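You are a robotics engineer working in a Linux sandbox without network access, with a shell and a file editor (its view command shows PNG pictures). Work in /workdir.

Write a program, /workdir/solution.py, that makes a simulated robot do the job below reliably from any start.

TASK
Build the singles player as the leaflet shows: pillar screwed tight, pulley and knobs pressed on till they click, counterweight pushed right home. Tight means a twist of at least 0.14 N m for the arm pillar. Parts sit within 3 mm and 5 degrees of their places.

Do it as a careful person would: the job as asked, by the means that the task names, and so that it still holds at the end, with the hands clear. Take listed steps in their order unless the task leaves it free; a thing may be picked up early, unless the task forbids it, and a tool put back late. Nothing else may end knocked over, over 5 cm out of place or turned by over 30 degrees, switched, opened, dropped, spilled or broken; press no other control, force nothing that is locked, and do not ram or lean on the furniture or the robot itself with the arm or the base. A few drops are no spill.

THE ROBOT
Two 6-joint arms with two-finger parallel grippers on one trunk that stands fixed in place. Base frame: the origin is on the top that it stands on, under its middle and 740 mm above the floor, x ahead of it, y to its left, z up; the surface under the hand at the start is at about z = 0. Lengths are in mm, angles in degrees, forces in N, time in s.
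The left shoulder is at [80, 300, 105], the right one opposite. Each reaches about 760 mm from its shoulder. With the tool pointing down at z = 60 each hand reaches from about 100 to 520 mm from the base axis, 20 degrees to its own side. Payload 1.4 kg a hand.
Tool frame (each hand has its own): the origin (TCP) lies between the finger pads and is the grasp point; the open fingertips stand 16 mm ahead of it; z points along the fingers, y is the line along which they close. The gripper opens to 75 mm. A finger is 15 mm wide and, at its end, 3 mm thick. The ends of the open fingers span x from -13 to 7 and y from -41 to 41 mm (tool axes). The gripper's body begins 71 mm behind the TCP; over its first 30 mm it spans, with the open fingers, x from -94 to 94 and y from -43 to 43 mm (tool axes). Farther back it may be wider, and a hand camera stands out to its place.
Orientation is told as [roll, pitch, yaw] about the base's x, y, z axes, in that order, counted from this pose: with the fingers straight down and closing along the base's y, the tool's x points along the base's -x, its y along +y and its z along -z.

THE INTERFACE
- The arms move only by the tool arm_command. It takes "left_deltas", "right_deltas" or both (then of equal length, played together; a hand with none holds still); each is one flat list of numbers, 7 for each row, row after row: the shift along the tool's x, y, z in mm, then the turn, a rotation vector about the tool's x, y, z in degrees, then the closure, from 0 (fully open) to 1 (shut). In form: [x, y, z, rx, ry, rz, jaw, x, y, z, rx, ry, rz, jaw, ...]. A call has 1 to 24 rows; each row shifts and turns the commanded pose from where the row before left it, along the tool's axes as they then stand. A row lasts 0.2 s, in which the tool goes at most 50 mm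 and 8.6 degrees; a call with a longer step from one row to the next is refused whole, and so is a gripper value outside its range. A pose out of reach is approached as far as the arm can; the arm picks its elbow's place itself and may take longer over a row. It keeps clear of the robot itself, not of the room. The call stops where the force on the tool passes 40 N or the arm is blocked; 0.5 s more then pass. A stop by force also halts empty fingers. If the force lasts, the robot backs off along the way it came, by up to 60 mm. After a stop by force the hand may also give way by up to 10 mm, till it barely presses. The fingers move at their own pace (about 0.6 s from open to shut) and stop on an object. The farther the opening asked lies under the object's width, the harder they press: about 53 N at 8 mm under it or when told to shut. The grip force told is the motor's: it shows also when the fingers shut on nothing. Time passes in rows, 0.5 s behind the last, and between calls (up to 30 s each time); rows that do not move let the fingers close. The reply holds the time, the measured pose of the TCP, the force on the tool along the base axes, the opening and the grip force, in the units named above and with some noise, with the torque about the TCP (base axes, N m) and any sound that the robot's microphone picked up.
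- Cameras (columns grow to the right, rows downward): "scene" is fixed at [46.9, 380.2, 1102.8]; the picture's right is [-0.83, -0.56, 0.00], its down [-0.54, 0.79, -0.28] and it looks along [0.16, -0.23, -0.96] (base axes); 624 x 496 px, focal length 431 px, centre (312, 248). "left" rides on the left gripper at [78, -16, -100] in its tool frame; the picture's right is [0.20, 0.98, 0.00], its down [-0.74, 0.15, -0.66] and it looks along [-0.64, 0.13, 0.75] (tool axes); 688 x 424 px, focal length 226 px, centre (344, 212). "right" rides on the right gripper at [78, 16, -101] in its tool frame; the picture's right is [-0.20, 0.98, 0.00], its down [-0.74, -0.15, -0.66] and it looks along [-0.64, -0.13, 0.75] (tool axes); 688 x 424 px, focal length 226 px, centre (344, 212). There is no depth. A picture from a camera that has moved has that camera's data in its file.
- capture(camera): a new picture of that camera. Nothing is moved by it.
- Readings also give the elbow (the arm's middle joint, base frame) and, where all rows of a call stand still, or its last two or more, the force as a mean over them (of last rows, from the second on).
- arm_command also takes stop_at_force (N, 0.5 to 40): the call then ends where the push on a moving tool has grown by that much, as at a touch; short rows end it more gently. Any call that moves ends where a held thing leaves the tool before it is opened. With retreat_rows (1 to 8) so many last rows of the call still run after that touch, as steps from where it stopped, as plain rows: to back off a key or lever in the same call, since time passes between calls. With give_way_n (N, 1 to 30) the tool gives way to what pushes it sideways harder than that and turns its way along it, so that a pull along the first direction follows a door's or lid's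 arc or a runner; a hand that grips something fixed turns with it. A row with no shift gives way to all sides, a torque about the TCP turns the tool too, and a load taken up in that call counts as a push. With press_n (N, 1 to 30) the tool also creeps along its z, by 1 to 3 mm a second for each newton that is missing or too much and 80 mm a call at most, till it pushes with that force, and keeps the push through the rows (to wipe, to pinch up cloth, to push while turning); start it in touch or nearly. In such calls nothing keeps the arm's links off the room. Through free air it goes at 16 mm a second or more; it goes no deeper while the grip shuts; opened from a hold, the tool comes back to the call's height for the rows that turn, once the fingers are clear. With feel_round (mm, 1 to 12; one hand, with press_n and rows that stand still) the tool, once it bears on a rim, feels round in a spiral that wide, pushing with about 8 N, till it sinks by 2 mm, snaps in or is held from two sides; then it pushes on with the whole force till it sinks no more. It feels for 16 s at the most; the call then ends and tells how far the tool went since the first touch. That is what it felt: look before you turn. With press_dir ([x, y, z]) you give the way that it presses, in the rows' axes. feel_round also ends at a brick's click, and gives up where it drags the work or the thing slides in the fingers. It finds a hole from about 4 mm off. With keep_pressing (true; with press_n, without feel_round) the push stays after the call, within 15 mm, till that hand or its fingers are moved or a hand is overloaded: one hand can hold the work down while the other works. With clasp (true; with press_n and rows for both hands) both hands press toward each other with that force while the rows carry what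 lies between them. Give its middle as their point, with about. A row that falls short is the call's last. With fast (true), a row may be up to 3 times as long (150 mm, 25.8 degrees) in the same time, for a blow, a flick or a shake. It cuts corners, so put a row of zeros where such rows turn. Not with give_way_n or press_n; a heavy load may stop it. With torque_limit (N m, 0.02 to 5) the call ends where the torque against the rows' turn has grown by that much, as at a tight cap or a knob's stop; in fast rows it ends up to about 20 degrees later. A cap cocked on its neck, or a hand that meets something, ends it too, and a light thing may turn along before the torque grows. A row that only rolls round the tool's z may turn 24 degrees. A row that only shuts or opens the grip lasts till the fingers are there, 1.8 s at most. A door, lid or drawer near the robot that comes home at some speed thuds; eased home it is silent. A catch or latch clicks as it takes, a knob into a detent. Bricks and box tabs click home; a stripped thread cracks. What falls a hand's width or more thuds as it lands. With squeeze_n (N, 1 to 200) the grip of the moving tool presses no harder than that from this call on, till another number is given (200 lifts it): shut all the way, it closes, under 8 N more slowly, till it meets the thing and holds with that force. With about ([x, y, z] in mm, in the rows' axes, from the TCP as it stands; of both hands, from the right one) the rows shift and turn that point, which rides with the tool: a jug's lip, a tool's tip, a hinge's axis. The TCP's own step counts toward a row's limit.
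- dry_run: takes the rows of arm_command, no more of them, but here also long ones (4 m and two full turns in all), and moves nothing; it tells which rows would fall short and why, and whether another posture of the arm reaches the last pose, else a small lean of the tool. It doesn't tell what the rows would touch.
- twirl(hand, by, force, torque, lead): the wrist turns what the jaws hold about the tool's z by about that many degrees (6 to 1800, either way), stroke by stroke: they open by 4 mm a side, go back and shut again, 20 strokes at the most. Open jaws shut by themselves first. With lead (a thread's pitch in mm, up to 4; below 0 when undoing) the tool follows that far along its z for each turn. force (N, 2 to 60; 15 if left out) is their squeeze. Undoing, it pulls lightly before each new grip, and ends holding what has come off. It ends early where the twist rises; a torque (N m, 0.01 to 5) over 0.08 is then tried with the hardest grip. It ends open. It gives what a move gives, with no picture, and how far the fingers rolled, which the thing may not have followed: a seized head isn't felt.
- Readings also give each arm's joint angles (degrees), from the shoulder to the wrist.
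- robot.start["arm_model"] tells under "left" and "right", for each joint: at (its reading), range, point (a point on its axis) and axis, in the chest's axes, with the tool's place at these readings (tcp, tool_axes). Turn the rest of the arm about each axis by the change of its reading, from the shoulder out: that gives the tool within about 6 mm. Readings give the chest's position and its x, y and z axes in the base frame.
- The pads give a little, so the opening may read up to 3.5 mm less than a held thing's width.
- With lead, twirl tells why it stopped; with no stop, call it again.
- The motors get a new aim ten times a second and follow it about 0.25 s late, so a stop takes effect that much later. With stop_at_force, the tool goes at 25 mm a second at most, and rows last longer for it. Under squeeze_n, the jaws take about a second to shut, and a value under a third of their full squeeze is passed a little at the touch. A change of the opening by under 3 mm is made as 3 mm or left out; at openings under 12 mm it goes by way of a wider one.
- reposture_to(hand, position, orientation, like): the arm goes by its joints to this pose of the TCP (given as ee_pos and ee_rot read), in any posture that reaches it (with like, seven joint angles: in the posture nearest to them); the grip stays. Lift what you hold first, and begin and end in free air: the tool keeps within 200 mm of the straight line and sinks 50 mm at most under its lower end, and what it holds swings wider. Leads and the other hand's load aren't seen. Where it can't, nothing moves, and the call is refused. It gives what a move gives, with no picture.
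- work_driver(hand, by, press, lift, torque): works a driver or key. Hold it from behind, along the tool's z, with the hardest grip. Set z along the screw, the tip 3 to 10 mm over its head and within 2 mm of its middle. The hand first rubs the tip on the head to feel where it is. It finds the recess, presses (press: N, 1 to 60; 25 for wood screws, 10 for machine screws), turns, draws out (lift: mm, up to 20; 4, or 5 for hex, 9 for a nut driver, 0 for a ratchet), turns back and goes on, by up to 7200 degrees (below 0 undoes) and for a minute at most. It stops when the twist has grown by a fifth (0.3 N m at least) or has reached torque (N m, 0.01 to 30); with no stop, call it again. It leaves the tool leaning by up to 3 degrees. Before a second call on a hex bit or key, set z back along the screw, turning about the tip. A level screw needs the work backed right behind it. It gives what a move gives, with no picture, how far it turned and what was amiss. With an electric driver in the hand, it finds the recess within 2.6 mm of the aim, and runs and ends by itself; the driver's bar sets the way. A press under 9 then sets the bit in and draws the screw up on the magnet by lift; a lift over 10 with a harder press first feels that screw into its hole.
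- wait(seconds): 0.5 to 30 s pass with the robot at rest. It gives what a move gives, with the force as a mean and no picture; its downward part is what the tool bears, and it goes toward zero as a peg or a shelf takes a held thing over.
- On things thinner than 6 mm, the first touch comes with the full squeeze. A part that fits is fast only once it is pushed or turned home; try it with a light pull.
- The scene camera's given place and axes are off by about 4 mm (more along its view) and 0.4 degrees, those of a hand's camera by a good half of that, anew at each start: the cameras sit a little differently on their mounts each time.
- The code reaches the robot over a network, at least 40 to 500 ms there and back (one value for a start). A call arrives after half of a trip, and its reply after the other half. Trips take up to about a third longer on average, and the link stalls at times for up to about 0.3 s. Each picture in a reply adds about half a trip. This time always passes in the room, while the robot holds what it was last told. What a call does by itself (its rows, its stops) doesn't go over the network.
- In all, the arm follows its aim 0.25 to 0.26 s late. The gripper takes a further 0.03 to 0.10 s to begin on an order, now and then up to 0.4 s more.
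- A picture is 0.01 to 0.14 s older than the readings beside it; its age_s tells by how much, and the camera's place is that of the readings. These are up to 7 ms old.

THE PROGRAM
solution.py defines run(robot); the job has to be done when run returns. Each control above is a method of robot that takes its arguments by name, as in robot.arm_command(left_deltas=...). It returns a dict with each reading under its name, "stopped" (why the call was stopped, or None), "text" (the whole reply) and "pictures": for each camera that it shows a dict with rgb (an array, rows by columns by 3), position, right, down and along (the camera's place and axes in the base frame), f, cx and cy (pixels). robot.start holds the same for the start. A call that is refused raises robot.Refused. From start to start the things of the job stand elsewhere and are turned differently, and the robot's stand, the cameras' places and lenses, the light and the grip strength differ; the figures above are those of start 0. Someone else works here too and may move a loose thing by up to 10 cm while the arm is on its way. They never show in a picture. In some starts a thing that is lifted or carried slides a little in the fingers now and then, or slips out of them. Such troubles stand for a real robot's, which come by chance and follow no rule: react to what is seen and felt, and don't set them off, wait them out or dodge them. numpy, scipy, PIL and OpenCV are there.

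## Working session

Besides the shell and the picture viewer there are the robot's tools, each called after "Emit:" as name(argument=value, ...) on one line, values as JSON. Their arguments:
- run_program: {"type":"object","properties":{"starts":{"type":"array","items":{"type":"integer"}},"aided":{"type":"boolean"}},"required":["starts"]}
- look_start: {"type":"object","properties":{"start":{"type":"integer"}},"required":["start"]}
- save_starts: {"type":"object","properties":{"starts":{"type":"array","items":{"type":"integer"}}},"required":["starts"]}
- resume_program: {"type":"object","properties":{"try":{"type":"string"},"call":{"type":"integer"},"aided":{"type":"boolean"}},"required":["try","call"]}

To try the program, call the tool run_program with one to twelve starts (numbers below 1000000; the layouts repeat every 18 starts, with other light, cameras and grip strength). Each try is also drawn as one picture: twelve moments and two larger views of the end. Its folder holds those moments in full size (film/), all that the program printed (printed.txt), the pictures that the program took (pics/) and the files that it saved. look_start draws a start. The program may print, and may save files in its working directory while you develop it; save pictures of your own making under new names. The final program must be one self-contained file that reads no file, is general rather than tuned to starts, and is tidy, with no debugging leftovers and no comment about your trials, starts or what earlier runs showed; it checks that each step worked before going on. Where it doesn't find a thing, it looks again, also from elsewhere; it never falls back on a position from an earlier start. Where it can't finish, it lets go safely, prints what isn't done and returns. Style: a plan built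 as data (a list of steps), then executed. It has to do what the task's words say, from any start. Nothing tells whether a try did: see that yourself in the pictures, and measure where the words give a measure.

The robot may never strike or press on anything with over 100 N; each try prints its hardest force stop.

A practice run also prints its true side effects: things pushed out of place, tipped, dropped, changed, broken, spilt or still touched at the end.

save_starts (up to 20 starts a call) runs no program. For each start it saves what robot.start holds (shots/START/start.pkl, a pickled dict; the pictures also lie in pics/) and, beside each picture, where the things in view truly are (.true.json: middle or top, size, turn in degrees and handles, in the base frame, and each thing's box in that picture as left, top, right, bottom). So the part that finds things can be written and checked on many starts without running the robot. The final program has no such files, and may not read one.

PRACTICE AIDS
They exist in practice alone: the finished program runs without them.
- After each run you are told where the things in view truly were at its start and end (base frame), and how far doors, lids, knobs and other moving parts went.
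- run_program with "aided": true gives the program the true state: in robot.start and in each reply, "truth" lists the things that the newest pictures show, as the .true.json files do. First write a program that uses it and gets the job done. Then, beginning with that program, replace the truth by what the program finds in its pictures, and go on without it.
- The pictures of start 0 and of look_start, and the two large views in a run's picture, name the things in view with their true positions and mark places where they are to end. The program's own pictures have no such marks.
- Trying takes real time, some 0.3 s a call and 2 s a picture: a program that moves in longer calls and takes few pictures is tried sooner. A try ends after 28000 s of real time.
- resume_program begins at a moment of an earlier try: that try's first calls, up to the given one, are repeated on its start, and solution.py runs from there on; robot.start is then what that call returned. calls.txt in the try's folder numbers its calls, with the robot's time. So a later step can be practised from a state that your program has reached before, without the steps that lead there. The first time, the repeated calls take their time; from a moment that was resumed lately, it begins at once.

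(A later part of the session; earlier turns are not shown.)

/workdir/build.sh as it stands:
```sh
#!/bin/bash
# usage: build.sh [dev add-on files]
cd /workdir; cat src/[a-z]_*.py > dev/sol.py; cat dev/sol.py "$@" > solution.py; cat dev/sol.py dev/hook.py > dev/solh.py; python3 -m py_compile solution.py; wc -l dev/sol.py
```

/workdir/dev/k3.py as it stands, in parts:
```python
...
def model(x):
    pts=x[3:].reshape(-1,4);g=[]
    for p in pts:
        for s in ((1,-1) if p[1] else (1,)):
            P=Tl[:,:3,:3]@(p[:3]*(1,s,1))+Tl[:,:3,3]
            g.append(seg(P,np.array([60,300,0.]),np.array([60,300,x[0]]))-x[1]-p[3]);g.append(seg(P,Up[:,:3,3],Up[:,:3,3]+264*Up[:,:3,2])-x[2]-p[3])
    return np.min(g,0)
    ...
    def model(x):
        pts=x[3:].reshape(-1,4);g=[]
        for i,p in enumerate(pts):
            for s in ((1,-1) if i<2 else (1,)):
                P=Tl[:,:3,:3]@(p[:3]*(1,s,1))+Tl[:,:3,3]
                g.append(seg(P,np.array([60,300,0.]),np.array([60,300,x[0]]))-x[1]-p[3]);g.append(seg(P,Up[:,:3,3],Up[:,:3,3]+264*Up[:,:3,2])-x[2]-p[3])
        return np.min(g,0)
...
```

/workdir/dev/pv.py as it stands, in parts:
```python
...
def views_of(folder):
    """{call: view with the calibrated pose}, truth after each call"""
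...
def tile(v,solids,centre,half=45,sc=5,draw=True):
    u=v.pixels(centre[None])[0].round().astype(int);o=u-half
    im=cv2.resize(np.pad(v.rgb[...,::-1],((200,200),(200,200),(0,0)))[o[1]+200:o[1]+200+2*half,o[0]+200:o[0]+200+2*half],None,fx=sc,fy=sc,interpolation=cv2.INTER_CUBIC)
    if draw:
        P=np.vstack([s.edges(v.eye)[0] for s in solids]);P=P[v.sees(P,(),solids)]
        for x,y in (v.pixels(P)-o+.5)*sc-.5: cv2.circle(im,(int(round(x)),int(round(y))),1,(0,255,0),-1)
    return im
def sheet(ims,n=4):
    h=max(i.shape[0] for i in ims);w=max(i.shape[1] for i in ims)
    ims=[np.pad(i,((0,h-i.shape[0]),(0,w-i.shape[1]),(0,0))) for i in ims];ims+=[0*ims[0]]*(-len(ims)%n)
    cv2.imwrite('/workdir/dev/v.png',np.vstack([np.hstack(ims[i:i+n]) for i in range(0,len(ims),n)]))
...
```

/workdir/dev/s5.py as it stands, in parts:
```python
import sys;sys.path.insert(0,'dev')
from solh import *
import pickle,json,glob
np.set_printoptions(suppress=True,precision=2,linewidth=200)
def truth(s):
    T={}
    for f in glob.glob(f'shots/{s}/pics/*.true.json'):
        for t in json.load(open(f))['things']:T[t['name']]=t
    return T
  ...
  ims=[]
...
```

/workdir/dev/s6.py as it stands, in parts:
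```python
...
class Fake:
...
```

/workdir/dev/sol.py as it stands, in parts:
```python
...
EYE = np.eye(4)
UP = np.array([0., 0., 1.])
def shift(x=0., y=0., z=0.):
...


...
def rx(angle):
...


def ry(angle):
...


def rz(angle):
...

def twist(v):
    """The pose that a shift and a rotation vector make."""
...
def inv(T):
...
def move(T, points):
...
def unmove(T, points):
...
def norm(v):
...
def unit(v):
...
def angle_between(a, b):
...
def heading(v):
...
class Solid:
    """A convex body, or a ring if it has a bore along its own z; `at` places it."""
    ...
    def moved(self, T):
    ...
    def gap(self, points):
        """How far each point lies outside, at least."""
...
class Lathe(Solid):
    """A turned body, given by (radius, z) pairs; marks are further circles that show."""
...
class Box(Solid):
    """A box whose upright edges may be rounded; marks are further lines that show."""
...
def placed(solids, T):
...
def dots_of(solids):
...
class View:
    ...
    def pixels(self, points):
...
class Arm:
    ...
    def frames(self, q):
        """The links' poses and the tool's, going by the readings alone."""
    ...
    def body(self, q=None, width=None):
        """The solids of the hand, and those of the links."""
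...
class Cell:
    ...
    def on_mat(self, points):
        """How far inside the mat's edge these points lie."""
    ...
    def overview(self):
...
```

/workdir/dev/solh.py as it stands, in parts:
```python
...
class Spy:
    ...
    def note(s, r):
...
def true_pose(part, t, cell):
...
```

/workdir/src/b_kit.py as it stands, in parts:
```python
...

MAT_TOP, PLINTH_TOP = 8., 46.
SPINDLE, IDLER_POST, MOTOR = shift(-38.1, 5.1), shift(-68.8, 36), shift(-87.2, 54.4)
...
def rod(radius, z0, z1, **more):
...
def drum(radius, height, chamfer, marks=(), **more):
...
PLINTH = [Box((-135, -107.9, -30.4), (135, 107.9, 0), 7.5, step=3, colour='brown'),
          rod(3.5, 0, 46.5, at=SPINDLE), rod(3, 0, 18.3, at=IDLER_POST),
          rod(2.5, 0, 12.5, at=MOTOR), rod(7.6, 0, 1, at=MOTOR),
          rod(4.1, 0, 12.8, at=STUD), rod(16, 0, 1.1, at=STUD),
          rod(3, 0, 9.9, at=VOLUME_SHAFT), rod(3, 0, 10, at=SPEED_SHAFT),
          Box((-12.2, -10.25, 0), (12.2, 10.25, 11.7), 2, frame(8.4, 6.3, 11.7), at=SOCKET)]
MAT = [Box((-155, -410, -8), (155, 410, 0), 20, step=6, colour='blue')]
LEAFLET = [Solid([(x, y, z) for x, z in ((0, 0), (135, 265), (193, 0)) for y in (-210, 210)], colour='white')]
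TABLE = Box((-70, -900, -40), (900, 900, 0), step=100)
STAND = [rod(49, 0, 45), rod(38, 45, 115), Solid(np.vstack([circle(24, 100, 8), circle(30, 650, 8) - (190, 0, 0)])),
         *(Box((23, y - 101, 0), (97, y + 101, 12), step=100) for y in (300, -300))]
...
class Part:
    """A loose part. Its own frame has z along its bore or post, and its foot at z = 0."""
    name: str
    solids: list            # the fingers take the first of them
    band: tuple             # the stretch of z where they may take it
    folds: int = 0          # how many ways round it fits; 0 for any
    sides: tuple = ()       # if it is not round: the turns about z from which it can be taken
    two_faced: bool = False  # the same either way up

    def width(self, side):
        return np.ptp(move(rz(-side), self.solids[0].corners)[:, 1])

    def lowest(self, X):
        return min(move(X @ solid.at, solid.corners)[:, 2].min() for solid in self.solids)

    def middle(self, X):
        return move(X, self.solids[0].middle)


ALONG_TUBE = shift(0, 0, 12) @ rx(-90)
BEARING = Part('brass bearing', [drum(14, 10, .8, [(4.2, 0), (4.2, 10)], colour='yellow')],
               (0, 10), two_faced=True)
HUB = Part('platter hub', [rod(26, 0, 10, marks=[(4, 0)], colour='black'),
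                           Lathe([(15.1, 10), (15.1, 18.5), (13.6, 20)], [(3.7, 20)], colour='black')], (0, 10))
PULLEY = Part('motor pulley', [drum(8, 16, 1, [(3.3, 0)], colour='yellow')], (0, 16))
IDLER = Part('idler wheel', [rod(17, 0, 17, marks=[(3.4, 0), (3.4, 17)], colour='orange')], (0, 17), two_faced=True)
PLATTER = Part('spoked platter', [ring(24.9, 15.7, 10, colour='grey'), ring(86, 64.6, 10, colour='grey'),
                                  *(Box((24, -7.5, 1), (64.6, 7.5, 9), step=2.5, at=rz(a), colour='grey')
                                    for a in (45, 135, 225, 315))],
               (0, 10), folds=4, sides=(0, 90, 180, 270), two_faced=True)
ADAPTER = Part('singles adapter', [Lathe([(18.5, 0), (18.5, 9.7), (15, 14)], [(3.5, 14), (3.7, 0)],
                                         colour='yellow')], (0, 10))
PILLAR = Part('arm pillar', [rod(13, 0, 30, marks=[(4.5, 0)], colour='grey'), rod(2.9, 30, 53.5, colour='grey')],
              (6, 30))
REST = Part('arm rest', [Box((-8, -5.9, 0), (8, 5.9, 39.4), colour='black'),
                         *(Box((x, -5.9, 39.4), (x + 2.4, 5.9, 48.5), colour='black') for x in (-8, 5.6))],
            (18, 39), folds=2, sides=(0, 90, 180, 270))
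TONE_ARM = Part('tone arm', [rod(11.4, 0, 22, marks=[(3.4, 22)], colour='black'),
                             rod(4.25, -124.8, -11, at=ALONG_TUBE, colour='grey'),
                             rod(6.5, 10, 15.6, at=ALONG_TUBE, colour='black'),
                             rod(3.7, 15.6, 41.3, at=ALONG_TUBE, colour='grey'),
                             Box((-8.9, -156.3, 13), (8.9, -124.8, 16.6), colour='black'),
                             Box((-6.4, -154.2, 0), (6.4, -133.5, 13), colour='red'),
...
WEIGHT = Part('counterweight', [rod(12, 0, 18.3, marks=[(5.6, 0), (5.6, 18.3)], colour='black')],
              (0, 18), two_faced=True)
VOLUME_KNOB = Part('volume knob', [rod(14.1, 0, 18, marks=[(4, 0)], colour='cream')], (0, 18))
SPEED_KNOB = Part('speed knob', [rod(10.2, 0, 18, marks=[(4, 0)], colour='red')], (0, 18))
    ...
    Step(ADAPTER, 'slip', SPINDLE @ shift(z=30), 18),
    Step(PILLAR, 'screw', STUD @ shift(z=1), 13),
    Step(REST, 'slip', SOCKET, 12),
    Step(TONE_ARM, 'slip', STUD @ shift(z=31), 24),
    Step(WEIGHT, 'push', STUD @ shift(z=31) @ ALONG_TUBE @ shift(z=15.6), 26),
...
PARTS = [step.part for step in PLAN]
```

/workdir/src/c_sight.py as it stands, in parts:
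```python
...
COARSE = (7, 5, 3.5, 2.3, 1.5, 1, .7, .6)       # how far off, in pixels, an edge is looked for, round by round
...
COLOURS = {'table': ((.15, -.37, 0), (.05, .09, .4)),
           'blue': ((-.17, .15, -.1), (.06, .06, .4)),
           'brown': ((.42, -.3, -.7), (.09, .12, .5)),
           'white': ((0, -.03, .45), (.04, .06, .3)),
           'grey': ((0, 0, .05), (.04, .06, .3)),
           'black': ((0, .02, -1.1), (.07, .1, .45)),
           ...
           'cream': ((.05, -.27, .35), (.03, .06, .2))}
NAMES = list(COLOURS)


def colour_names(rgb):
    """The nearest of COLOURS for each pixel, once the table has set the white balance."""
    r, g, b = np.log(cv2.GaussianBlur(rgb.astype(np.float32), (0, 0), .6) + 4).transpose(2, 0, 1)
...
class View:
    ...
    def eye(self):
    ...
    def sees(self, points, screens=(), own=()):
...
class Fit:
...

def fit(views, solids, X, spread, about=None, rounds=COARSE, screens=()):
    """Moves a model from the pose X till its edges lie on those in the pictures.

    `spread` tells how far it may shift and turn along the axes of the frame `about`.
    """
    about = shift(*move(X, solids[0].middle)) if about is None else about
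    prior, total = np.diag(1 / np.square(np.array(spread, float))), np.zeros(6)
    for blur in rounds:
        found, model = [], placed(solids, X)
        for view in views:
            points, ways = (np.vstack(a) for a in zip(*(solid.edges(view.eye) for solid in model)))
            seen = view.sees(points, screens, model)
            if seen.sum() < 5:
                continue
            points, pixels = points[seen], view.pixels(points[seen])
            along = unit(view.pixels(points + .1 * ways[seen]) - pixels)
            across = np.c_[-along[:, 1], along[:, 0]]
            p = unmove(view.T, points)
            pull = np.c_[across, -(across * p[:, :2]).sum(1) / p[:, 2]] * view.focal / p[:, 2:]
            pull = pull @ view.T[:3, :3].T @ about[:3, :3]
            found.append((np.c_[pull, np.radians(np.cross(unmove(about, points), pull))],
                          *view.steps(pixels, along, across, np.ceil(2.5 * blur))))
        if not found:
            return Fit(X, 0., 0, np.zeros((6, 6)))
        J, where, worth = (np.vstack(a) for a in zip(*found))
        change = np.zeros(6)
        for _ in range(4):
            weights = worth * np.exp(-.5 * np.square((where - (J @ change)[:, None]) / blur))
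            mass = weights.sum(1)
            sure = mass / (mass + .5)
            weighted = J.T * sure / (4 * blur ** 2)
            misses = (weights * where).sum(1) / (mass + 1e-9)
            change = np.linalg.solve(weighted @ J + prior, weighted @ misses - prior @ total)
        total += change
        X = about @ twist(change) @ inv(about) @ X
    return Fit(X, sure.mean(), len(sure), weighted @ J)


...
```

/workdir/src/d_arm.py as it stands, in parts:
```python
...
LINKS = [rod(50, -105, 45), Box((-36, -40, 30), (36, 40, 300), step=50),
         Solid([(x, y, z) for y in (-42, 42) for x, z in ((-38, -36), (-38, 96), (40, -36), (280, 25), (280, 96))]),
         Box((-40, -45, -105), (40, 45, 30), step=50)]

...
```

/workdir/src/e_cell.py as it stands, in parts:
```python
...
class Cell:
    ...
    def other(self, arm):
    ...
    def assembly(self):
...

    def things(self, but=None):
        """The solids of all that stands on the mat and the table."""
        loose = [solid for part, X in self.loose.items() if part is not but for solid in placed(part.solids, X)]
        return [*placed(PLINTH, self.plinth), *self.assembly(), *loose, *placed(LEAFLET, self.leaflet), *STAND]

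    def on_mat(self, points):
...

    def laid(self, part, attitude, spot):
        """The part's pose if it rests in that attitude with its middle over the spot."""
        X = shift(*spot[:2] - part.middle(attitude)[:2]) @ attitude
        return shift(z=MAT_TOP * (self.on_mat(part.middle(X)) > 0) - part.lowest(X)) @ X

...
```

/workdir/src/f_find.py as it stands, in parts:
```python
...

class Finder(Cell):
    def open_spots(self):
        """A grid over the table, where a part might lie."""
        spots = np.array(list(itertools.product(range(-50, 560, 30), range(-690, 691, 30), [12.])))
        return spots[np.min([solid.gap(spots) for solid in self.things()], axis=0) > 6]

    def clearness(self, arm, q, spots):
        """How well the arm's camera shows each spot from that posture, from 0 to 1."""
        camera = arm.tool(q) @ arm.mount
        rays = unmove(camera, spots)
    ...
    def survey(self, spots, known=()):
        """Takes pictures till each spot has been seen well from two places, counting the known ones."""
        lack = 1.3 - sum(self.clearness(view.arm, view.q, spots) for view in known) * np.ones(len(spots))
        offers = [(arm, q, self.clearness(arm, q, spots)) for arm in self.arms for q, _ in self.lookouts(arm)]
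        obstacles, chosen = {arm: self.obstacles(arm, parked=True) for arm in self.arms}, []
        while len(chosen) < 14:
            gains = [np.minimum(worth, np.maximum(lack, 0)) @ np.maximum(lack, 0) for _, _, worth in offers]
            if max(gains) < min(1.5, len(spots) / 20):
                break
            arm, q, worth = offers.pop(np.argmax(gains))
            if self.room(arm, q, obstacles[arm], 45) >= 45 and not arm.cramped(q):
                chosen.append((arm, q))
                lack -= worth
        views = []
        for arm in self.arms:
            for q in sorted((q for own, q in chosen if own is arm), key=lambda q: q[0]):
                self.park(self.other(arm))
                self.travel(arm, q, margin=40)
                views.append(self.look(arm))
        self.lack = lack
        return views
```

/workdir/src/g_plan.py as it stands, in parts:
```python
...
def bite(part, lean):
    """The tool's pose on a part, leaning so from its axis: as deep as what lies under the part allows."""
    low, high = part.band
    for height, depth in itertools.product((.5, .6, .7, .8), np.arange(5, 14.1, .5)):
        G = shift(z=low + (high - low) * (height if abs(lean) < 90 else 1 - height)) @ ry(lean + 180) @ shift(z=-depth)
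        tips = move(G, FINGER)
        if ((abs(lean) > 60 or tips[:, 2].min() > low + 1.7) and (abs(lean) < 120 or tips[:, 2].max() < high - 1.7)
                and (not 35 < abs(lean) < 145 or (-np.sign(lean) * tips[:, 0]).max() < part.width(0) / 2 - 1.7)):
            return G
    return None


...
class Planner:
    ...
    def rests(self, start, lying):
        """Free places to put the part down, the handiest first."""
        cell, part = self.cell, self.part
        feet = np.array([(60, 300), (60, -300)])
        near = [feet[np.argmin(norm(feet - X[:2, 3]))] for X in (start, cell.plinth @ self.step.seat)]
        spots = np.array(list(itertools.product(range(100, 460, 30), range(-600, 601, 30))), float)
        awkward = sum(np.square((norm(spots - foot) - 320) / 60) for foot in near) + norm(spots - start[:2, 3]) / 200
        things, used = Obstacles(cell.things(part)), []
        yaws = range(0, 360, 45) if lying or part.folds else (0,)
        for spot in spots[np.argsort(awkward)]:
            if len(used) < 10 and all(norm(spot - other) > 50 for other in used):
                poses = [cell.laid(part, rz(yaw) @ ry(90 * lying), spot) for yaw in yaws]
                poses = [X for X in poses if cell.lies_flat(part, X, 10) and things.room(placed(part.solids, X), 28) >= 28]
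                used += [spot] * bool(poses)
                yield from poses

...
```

View /workdir/dev/v.png

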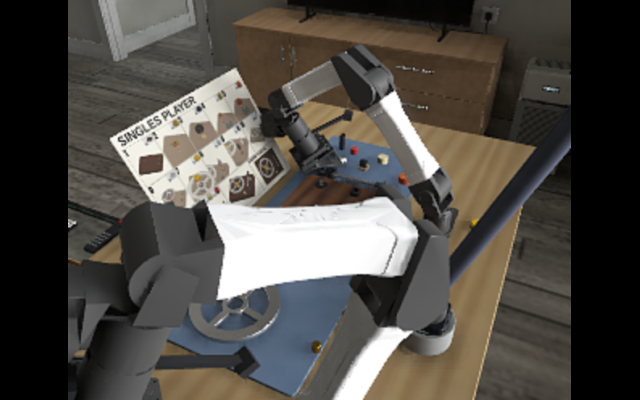

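```bash
cd /workdir; cat > dev/d8.py <<'E'
from s6 import *
from pv import sheet
L=[]
for s in range(18):
    c=Cell(Fake(s));v=c.overview()
    for a in c.arms:
        w=a.frames(a.q)[3];p=move(w,(0,0,-70));u=v.pixels(p[None])[0];dd=unit(p-v.eye)
        if (u>70).all() and (u<v.size-70).all(): L.append((abs(dd[1])*1000/norm(p-v.eye),s,a,v,p))
L.sort(key=lambda t:-t[0]);ims=[]
for _,s,a,v,p in L[:4]:
    u=v.pixels(p[None])[0].round().astype(int);h=int(150*v.focal/norm(p-v.eye));o=u-h;sc=400/(2*h)
    im=cv2.resize(np.pad(v.rgb[...,::-1],((200,200),(200,200),(0,0)))[o[1]+200:o[1]+200+2*h,o[0]+200:o[0]+200+2*h],(400,400),interpolation=cv2.INTER_CUBIC)
    im=(255*(im/255)**.6).astype(np.uint8)
    hand,links=a.body()
    for m,col in ((links[3],(0,255,0)),(links[2],(0,0,255)),(hand[3],(255,0,0)),(hand[2],(255,255,0))):
        H=cv2.convexHull(((v.pixels(move(m.at,m.corners))-o+.5)*sc).astype(np.int32));cv2.polylines(im,[H],True,col,1)
    ims.append(im);print(s,a.name,v.eye)
sheet(ims)
E
python3 dev/d8.py
```

```text
11 right [-124.9  616.7  701.8]
14 left [-168.9 -498.7  820.4]
5 left [-335.4 1008.2  577.2]
9 right [-337.8  705.4  663.1]
```

View /workdir/dev/v.png

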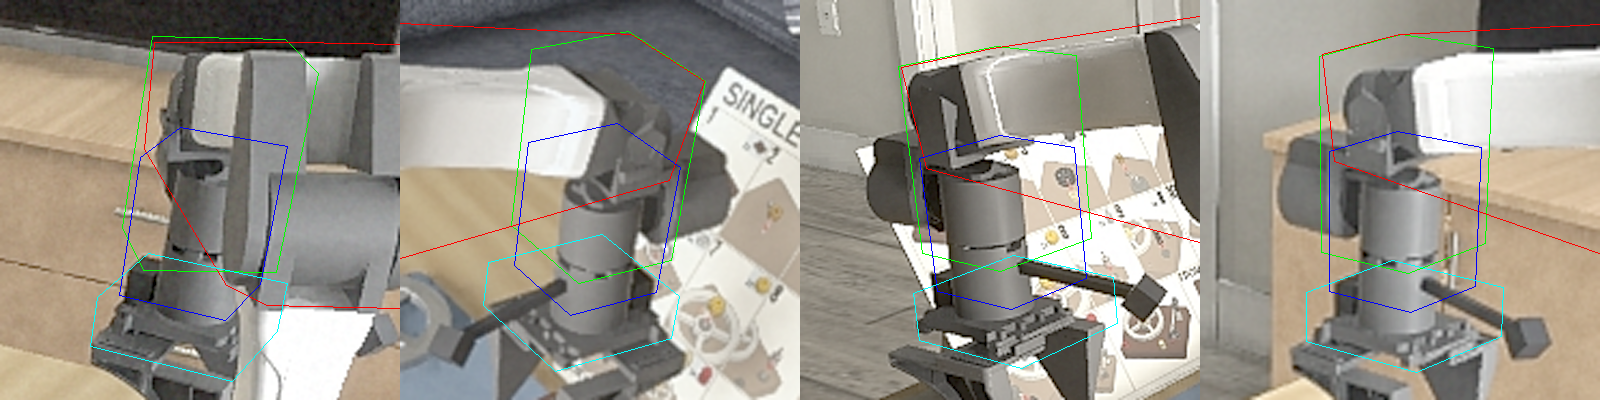

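```bash
cd /workdir; python3 - <<'E'
p='src/d_arm.py';s=open(p).read()
s=s.replace("Box((-40, -45, -105), (40, 45, 30), step=50)]","""Solid([(x, y, z) for y in (-42, 42)
                for x, z in ((-40, -105), (-40, 30), (40, 30), (90, -36), (90, -110))])]""")
open(p,'w').write(s)
p='src/b_kit.py';s=open(p).read()
s=s.replace("""[rod(13, 0, 30, marks=[(4.5, 0)], colour='grey'), rod(2.9, 30, 53.5, colour='grey')],
              (6, 30))""","""[drum(12.7, 30, .5, [(4.5, 0)], colour='grey'),
                             Lathe([(3, 30), (3, 52.7), (1.8, 54)], colour='grey')], (6, 30))""")
s=s.replace("STUD @ shift(z=1), 13","STUD @ shift(z=2), 12").replace("STUD @ shift(z=31)","STUD @ shift(z=32)")
open(p,'w').write(s)
p='src/c_sight.py';s=open(p).read()
s=s.replace("def fit(views, solids, X, spread, about=None, rounds=COARSE, screens=()):","def fit(views, solids, X, spread, about=None, rounds=COARSE, screens=(), swell=1e-4):")
s=s.replace("""along the axes of the frame `about`.
""","""along the axes of the frame `about`,
    and `swell` by what share the thing may look larger or smaller than its model.
""")
s=s.replace("prior, total = np.diag(1 / np.square(np.array(spread, float))), np.zeros(6)","prior, total, change = np.diag(1 / np.square([*spread, swell])), np.zeros(7), np.zeros(7)")
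s=s.replace("""            pull = pull @ view.T[:3, :3].T @ about[:3, :3]
            found.append((np.c_[pull, np.radians(np.cross(unmove(about, points), pull))],""","""            pull = pull @ view.T[:3, :3].T
            growth = (pull * (points - move(X, solids[0].middle))).sum(1)
            pull = pull @ about[:3, :3]
            found.append((np.c_[pull, np.radians(np.cross(unmove(about, points), pull)), growth],""")
s=s.replace("        change = np.zeros(6)\n        for _ in range(4):","        change[:6] = 0\n        for _ in range(4):")
s=s.replace("        total += change\n        X = about @ twist(change) @ inv(about) @ X\n    return Fit(X, sure.mean(), len(sure), weighted @ J)","        total[:6] += change[:6]\n        X = about @ twist(change[:6]) @ inv(about) @ X\n    return Fit(X, sure.mean(), len(sure), (weighted @ J)[:6, :6])")
open(p,'w').write(s)
E
./build.sh; cat > dev/dv.py <<'E'
from pv import *
import time,json,glob
def load(run):
    c,get,out,d=views_of(run);c.__class__=Finder
    last=min(d['cks']);c.views=[get(n) for n in out if n<=last];T=d['cks'][last]['truth']
    return c,T
pal=np.array([(120,170,200),(200,130,80),(40,70,120),(255,255,255),(150,150,150),(0,0,0),(0,0,255),(0,128,255),(0,255,255),(190,230,240)],np.uint8)
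if __name__=='__main__':
  ims=[]
  for run in sys.argv[1:]:
    c,T=load(run);t=time.time()
    x,y=np.mgrid[-60:570:2.5,-700:700:2.5];P=np.c_[x.ravel(),y.ravel(),0*x.ravel()];P[:,2]=4+8*(c.on_mat(P)>0)
    votes=np.zeros((len(P),len(NAMES)));scr=placed(PLINTH[:1],c.plinth)+placed(LEAFLET,c.leaflet)+STAND
    for v in c.views:
        near=np.flatnonzero(norm(P-v.eye)<600);near=near[v.sees(P[near],scr)];u=v.pixels(P[near]).round().astype(int)
        votes[near,v.names[u[:,1],u[:,0]]]+=(300/norm(P[near]-v.eye))**2
    print(time.time()-t)
    im=(votes@pal/(votes.sum(1,keepdims=True)+1e-9)).reshape(*x.shape,3).astype(np.uint8);im[votes.sum(1).reshape(x.shape)==0]=(0,100,0)
    ims.append(cv2.resize(im[::-1,::-1],None,fx=1.4,fy=1.4))
  sheet(ims,2)
E
python3 dev/dv.py 015_start18 015_start21 015_start25 015_start26
```

```text
1515 dev/sol.py
1.5516982078552246
1.7591564655303955
1.6031768321990967
1.5459113121032715
```

View /workdir/dev/v.png

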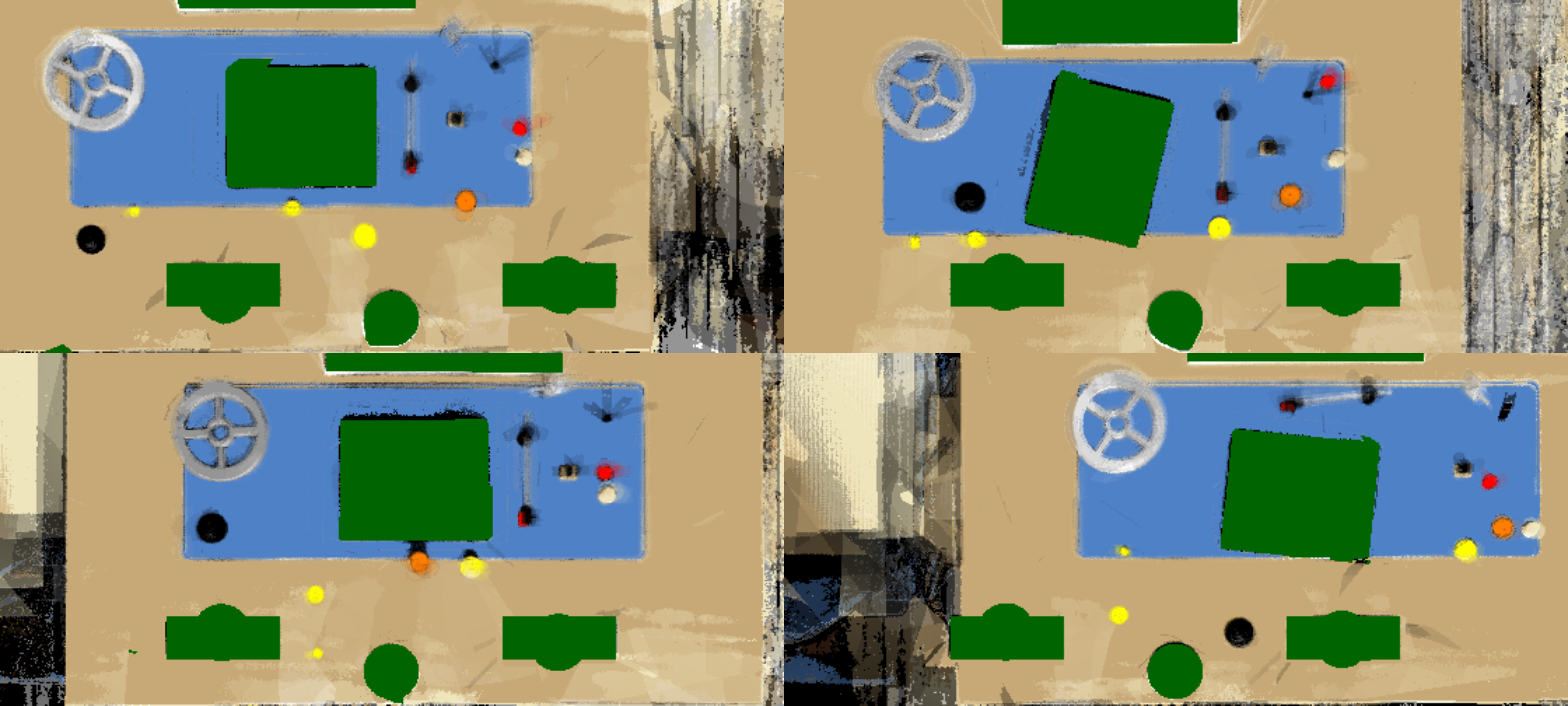

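```bash
cd /workdir; python3 - <<'E'
p='src/b_kit.py';s=open(p).read()
s=s.replace("LEAFLET = [","CRADLE = [Box((-14, -15, 0), (14, 15, 6), at=shift(y=-275))]\nLEAFLET = [",1)
s=s.replace("MAT_TOP, PLINTH_TOP = 8., 46.","MAT_TOP, CRADLE_BED, PLINTH_TOP = 8., 11., 46.\nTABLE_END = 600.    # how far the table reaches to either side of the mat's middle")
s=s.replace("""    two_faced: bool = False  # the same either way up
""","""    two_faced: bool = False  # the same either way up
    spare: float = 1.7      # how far the fingertips stay above its underside
""")
s=s.replace("(0, 18), two_faced=True)\nVOLUME","(0, 18), two_faced=True, spare=6)\nVOLUME")
s=s.replace('''    def middle(self, X):
        return move(X, self.solids[0].middle)
''','''    def middle(self, X):
        return move(X, self.solids[0].middle)

    def attitudes(self):
        """The ways in which it may come to rest, upright first."""
        ways = [EYE, ry(90)] + [ry(180)] * (not self.two_faced) + [ry(-90), rx(90)] * bool(self.folds)
        extents = [np.ptp(dots_of(placed(self.solids, way)), axis=0) for way in ways]
        return [way for way, size in zip(ways, extents) if way is EYE or size[2] < 2.2 * size.min()]
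''')
open(p,'w').write(s)
p='src/g_plan.py';s=open(p).read()
s=s.replace("part.width(0) / 2 - 1.7","part.width(0) / 2 - part.spare")
s=s.replace("        awkward = sum(","        spots = spots[abs(spots[:, 1] - cell.mat[1, 3]) < TABLE_END - 60]\n        awkward = sum(")
open(p,'w').write(s)
p='src/e_cell.py';s=open(p).read()
s=s.replace('''    def things(self, but=None):
        """The solids of all that stands on the mat and the table."""
        loose = [solid for part, X in self.loose.items() if part is not but for solid in placed(part.solids, X)]
        return [*placed(PLINTH, self.plinth), *self.assembly(), *loose, *placed(LEAFLET, self.leaflet), *STAND]
''','''    def fixtures(self):
        return [*placed(PLINTH, self.plinth), *self.assembly(), *placed(CRADLE, self.mat),
                *placed(LEAFLET, self.leaflet), *STAND]

    def things(self, but=None):
        """The solids of all that stands on the mat and the table."""
        return self.fixtures() + [solid for part, X in self.loose.items() if part is not but
                                  for solid in placed(part.solids, X)]
''')
s=s.replace('''    def laid(self, part''','''    def ground(self, points):
        """The height of what a thing would rest on, at or under these points."""
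        spots = np.asarray(points) * (1, 1, 0)
        return np.select([PLINTH[0].moved(self.plinth).gap(spots + 30 * UP) < 0,
                          CRADLE[0].moved(self.mat).gap(spots + 10 * UP) < 0, self.on_mat(spots) > 0],
                         [PLINTH_TOP, CRADLE_BED, MAT_TOP])

    def laid(self, part''')
s=s.replace("shift(z=MAT_TOP * (self.on_mat(part.middle(X)) > 0) - part.lowest(X)) @ X","shift(z=float(self.ground(part.middle(X))) - part.lowest(X)) @ X")
open(p,'w').write(s)
p='src/c_sight.py';s=open(p).read()
s=s.replace("NAMES = list(COLOURS)\n","""NAMES = list(COLOURS)
MISTAKEN = {('grey', 'white'): 1, ('grey', 'cream'): .3, ('grey', 'black'): .2, ('cream', 'white'): .7,
            ('black', 'grey'): .2, ('red', 'orange'): .3, ('orange', 'red'): .3}    # true colour, seen colour
LIKENESS = np.array([[MISTAKEN.get((true, seen), true == seen) for true in NAMES] for seen in NAMES], np.float32)
""")
open(p,'w').write(s)
p='src/f_find.py';s=open(p).read()
s=s.replace('''class Finder(Cell):
''','''class Chart:
    """The colours that the pictures agree on, on a grid at two heights over the ground."""
    PITCH, LEVELS = 2.5, (4., 12.)

    def __init__(self, cell, views, spots):
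        self.corner = spots.min(0)[:2] - 110
        counts = ((np.ptp(spots, axis=0)[:2] + 220) / self.PITCH).astype(int)
        flat = self.corner + self.PITCH * np.moveaxis(np.indices(counts), 0, -1)
        floor = np.dstack([flat, cell.ground(np.dstack([flat, 0 * flat[..., 0]]))])
        self.points = np.array([floor + level * UP for level in self.LEVELS])
        points, screens = self.points.reshape(-1, 3), cell.fixtures()
        votes = np.zeros((len(points), len(NAMES)), np.float32)
        on_table = (abs(points[:, 1] - cell.mat[1, 3]) < TABLE_END) & (points[:, 0] > -55)
        for view in views:
            near = np.flatnonzero(on_table & (norm(points - view.eye) < 600))
            near = near[view.sees(points[near], screens)]
            u, v = view.pixels(points[near]).round().astype(int).T
            votes[near, view.names[v, u]] += np.square(300 / norm(points[near] - view.eye))
        self.shares = (votes @ LIKENESS / (votes.sum(1, keepdims=True) + .1)).reshape(*self.points.shape[:3], -1)

    def blank(self, solids):
        """Wipes out what these solids account for."""
        for solid in solids:
            near = norm(self.points - move(solid.at, solid.middle)) < solid.radius + 4
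            near[near] = solid.gap(self.points[near]) < 4
            self.shares[near] = 0

    def pattern(self, part, attitude):
        """Points in and round the part, as rows of x, y, level, colour and weight."""
        solids = placed(part.solids, shift(*-part.middle(attitude)[:2], -part.lowest(attitude)) @ attitude)
        reach = norm(dots_of(solids)[:, :2]).max() + 8
        grid = np.array(list(itertools.product(*[np.arange(-reach, reach, 2.)] * 2, self.LEVELS)))
        gaps = np.array([solid.gap(grid) for solid in solids])
        colours = np.array([NAMES.index(solid.colour) for solid in solids])[gaps.argmin(0)]
        inside, rows = gaps.min(0) < -1, []
        present = np.unique(colours[inside])
        for colour, (where, weight) in itertools.product(present, ((inside, 1), (abs(gaps.min(0) - 5.5) < 2, -.7))):
            points = np.random.default_rng(0).permutation(grid[where & (colours == colour)])[:90]
            rows += [(x, y, self.LEVELS.index(z), colour, weight / len(points) / len(present)) for x, y, z in points]
        return np.array(rows)

    def guesses(self, part, count):
        """The likeliest places of the part, each with its score and the attitudes to try there."""
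        share = self.shares[..., NAMES.index(part.solids[0].colour)].max(0)
        share = cv2.GaussianBlur(share, (0, 0), .35 * part.solids[0].radius / self.PITCH)
        best = np.argsort(-share, axis=None)[:6000]
        cells = np.array(np.unravel_index(best, share.shape)).T
        tried, scores = [], []
        for attitude in part.attitudes():
            rows = self.pattern(part, attitude)
            level, colour = rows[:, 2:4].T.astype(int)
            for yaw in range(0, 360, 5 if part.folds else 15 if abs(attitude[2, 2]) < .5 else 360):
                at = cells[:, None] + np.round(rows[:, :2] @ rz(-yaw)[:2, :2] / self.PITCH).astype(int)
                i, j = np.moveaxis(np.clip(at, 0, np.array(share.shape) - 1), -1, 0)
                tried.append(rz(yaw) @ attitude)
                scores.append(self.shares[level, i, j, colour] @ rows[:, 4])
        scores, tried, found = np.array(scores), np.array(tried), []
        while len(found) < count and scores.max() > .04:
            top = scores.max()
            here = norm(cells - cells[scores.max(0).argmax()]) * self.PITCH < 14
            local, options = scores[:, here], []
            while len(options) < 5 and local.max() > .6 * top:
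                k, i = np.unravel_index(local.argmax(), local.shape)
                options.append((self.corner + self.PITCH * cells[here][i], tried[k]))
                local[[np.trace(inv(tried[k]) @ other) > 3.4 for other in tried]] = 0
            found.append((top, options))
            scores[:, here] = 0
        return found


class Finder(Cell):
''')
s=s.replace("range(-690, 691, 30), [12.])))\n        return spots[np.min([solid.gap(spots) for solid in self.things()], axis=0) > 6]",
"range(-570, 571, 30), [0.])))\n        spots += np.c_[0 * spots[:, 0], self.mat[1, 3] + 0 * spots[:, 0], 0 * spots[:, 0]]\n        spots[:, 2] = self.ground(spots) + 10\n        return spots[np.min([solid.gap(spots) for solid in self.fixtures()], axis=0) > 6]")
s=s.replace("        self.lack = lack\n","")
s+='''
    def settled(self, views, part, X, rounds):
        """The part's best fit near X, lying flat or leaning off the mat's edge, and the merit of that fit."""
        middle, level = part.middle(X), (6, 6, 1.5, .05, .05, 6)
        starts = [(X, level)]
        over, radius = -self.on_mat(middle), part.width(0) / 2
        if -5 < over < radius + 3 and not part.folds:
            inward = heading([self.on_mat(middle + way) - self.on_mat(middle - way) for way in np.eye(3)[:2]])
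            tip = rz(inward) @ ry(-np.degrees(np.arctan2(MAT_TOP, radius + max(over, 0)))) @ rz(-inward)
            Y = shift(*middle) @ tip @ shift(*-middle) @ X
            starts.append((shift(z=-part.lowest(Y)) @ Y, (6, 6, 2, 6, 6, 6)))
        fits = [fit(views, part.solids, Y, spread, rounds=rounds, screens=self.things(part), swell=.015)
                for Y, spread in starts]
        merits = [f.support * (f.count > 40) - .04 * leans - .03 * (X[2, 2] < .5) for leans, f in enumerate(fits)]
        return fits[np.argmax(merits)].pose, max(merits)

    def locate(self, parts, views, spots):
        """Finds these parts in the pictures, the large ones first. Gives those that are not to be seen."""
        chart, missing = Chart(self, views, spots), []
        for part in parts:
            self.loose.pop(part, None)
        chart.blank([solid for part, X in self.loose.items() for solid in placed(part.solids, X)])
        for part in sorted(parts, key=SEARCH_ORDER.index):
            results, guesses = [], chart.guesses(part, 5)
            for colour, options in guesses:
                if colour > .5 * guesses[0][0]:
                    middle = part.middle(self.laid(part, options[0][1], options[0][0]))[None]
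                    showing = [view for view in views if view.sees(middle, self.things())[0]]
                    nearest = sorted(showing, key=lambda view: norm(view.eye - middle[0]))[:4]
                    for spot, attitude in options:
                        X, merit = self.settled(nearest, part, self.laid(part, attitude, spot), COARSE[2:6])
                        results.append((merit + .3 * colour, merit, X, colour))
            results.sort(key=lambda result: -result[0])
            self.note('found', part, results=results)
            if results and results[0][1] > .33:
                self.loose[part] = results[0][2]
                chart.blank(placed(part.solids, results[0][2]))
            else:
                missing.append(part)
        return missing
'''
s=s.replace("class Chart:","SEARCH_ORDER = [PLATTER, TONE_ARM, HUB, ADAPTER, IDLER, BEARING, VOLUME_KNOB, SPEED_KNOB, PULLEY, WEIGHT, REST, PILLAR]\n\n\nclass Chart:")
open(p,'w').write(s)
E
cat > dev/dt.py <<'E'
from dv import *
def judge(part,X,t,c):
    P=dots_of(part.solids);m=move(X,(P.min(0)+P.max(0))/2);tilt=angle_between(X[:3,2],UP)
    if part.two_faced: tilt=min(tilt,180-tilt)
    e=norm(m-t['centre']);dy=0
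    if part.folds: dy=(heading(X[:,0])-t['yaw']+180/part.folds)%(360/part.folds)-180/part.folds
    return e,tilt-t['tilt'],dy
if __name__=='__main__':
  for run in sys.argv[1:]:
    c,T=load(run);t=time.time();R={}
    c.note=lambda w,p,results: R.__setitem__(p,results)
    miss=c.locate(PARTS,c.views,c.open_spots());o=[]
    for p in SEARCH_ORDER:
        r=R[p]
        if not r: o.append(p.name.split()[-1]+' NONE');continue
        e,dt,dy=judge(p,r[0][2],T[p.name],c);other=next((x for x in r if norm(p.middle(x[2])-p.middle(r[0][2]))>14),(0,0))
        bad=e>6 or abs(dt)>8 or abs(dy)>4 or p in miss
        o.append(f"{p.name.split()[-1][:4]} {r[0][1]*100:.0f}/{r[0][3]*100:.0f}"+(f'({other[1]*100:.0f})' if other[1] else '')+(f' !e{e:.0f} t{dt:.0f} y{dy:.0f}!' if bad else ''))
    print(run[-2:],*o,round(time.time()-t))
E
./build.sh; python3 dev/dt.py 015_start18 015_start19 015_start21 015_start22 & python3 dev/dt.py 015_start23 015_start24 015_start25 015_start26; wait
```

```text
1653 dev/sol.py
18 plat 70/70 arm 37/75(35) !e119 t90 y-84! hub 70/87(29) adap 77/84(53) whee 84/85(35) bear 74/72(45) knob 87/43(22) knob 89/85 pull 80/77 coun 75/80(56) rest 78/71(42) pill 56/64(41) !e125 t-90 y0! 72
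19 plat 86/57(57) arm 45/69(44) !e11 t90 y-83! hub 81/77(53) adap 86/84(69) whee 79/83(43) bear 83/72(48) knob 32/59(30) !e308 t0 y0! knob 90/78 pull 90/76 coun 79/82(69) rest 66/72(65) !e328 t90 y-60! pill 83/73(72) 70
21 plat 73/80(35) arm 44/75(32) !e12 t90 y-85! hub 70/86(45) adap 86/88(56) whee 88/84(39) bear 70/79(57) knob 80/70(57) knob 74/83 !e1 t90 y0! pull 75/89 coun 76/83(62) rest 80/77(54) pill 58/67(52) !e302 t90 y0! 81
22 plat 79/75 arm 42/75(39) !e37 t90 y-178! hub 74/80(56) adap 82/85(57) whee 73/83(40) bear 84/88 knob 88/72(84) knob 89/82 pull 84/79 coun 74/83(56) rest 68/73(53) !e1 t0 y5! pill 67/79(61) !e495 t0 y0! 76
23 plat 77/87 arm 36/75(34) !e45 t90 y-28! hub 75/89(45) adap 83/88(59) whee 84/80(44) bear 87/80 knob 66/70(63) !e3 t90 y0! knob 68/84 !e2 t90 y0! pull 89/77 coun 80/76(62) rest 74/78(49) !e3 t0 y-5! pill 72/73(64) !e537 t0 y0! 71
24 plat 72/79 arm 40/71(38) !e157 t90 y-71! hub 68/80(44) adap 77/72(55) whee 85/85(37) bear 79/86 knob 83/73(71) knob 84/84(50) pull 83/78 coun 79/84(63) rest 78/76(61) pill 75/75(54) 71
25 plat 81/80 arm 43/82(44) !e117 t90 y102! hub 75/85(42) adap 82/55(63) whee 81/78(45) bear 82/80(54) knob 80/71(28) knob 79/82(43) pull 85/84 coun 73/81(53) rest 78/78(35) pill 60/71(52) !e384 t0 y0! 82
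26 plat 82/83 arm 51/75(45) !e30 t90 y-106! hub 80/86(49) adap 84/84(56) whee 86/86 bear 85/84 knob 83/75(75) knob 89/89 pull 89/76 coun 76/85(76) rest 83/77(63) pill 79/71(77) !e6 t0 y0! 79
```

```bash
cd /workdir; cat > dev/d9.py <<'E'
from dt import *
import cProfile,pstats
c,T=load('015_start21');c.loose={}
t=time.time();ch=Chart(c,c.views,c.open_spots());print(time.time()-t)
t=time.time();g=ch.guesses(TONE_ARM,2);print(time.time()-t)
for top,opts in g:
    for spot,A in opts: print(round(top,2),spot,A[2,:3],heading(A[:,1]))
X=true_pose(TONE_ARM,T['tone arm'],c);print(X[:3,3],heading(X[:,1]))
m=TONE_ARM.middle(X)[None];vs=sorted([v for v in c.views if v.sees(m,c.things())[0]],key=lambda v:norm(v.eye-m[0]))[:4]
t=time.time();Y,merit=c.settled(vs,TONE_ARM,X,COARSE[2:6]);print(merit,time.time()-t)
sheet([tile(v,placed(TONE_ARM.solids,Y),move(X,(0,-60,12)),half=100,sc=2) for v in vs])
E
python3 dev/d9.py
```

```text
4.077470541000366
9.29759669303894
0.77 [ 305.  -165.3] [-1.  0.  0.] 155.0
0.77 [ 307.5 -162.8] [-1.  0.  0.] 44.999999999999986
0.77 [ 307.5 -165.3] [-1.  0.  0.] -10.0
0.77 [ 305.  -165.3] [-1.  0.  0.] -135.0
0.77 [ 307.5 -170.3] [-1.  0.  0.] -59.99999999999999
0.75 [370.  -82.8] [-1.  0.  0.] 39.99999999999999
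0.75 [367.5 -85.3] [-1.  0.  0.] -14.999999999999993
0.75 [367.5 -80.3] [-1.  0.  0.] 90.0
0.75 [370.  -82.8] [-1.  0.  0.] -120.00000000000001
0.75 [365.  -85.3] [-1.  0.  0.] 160.0
[365.5  -84.15   8.  ] 3.508354649267438e-15
0.8016643408810947 0.10988450050354004
```

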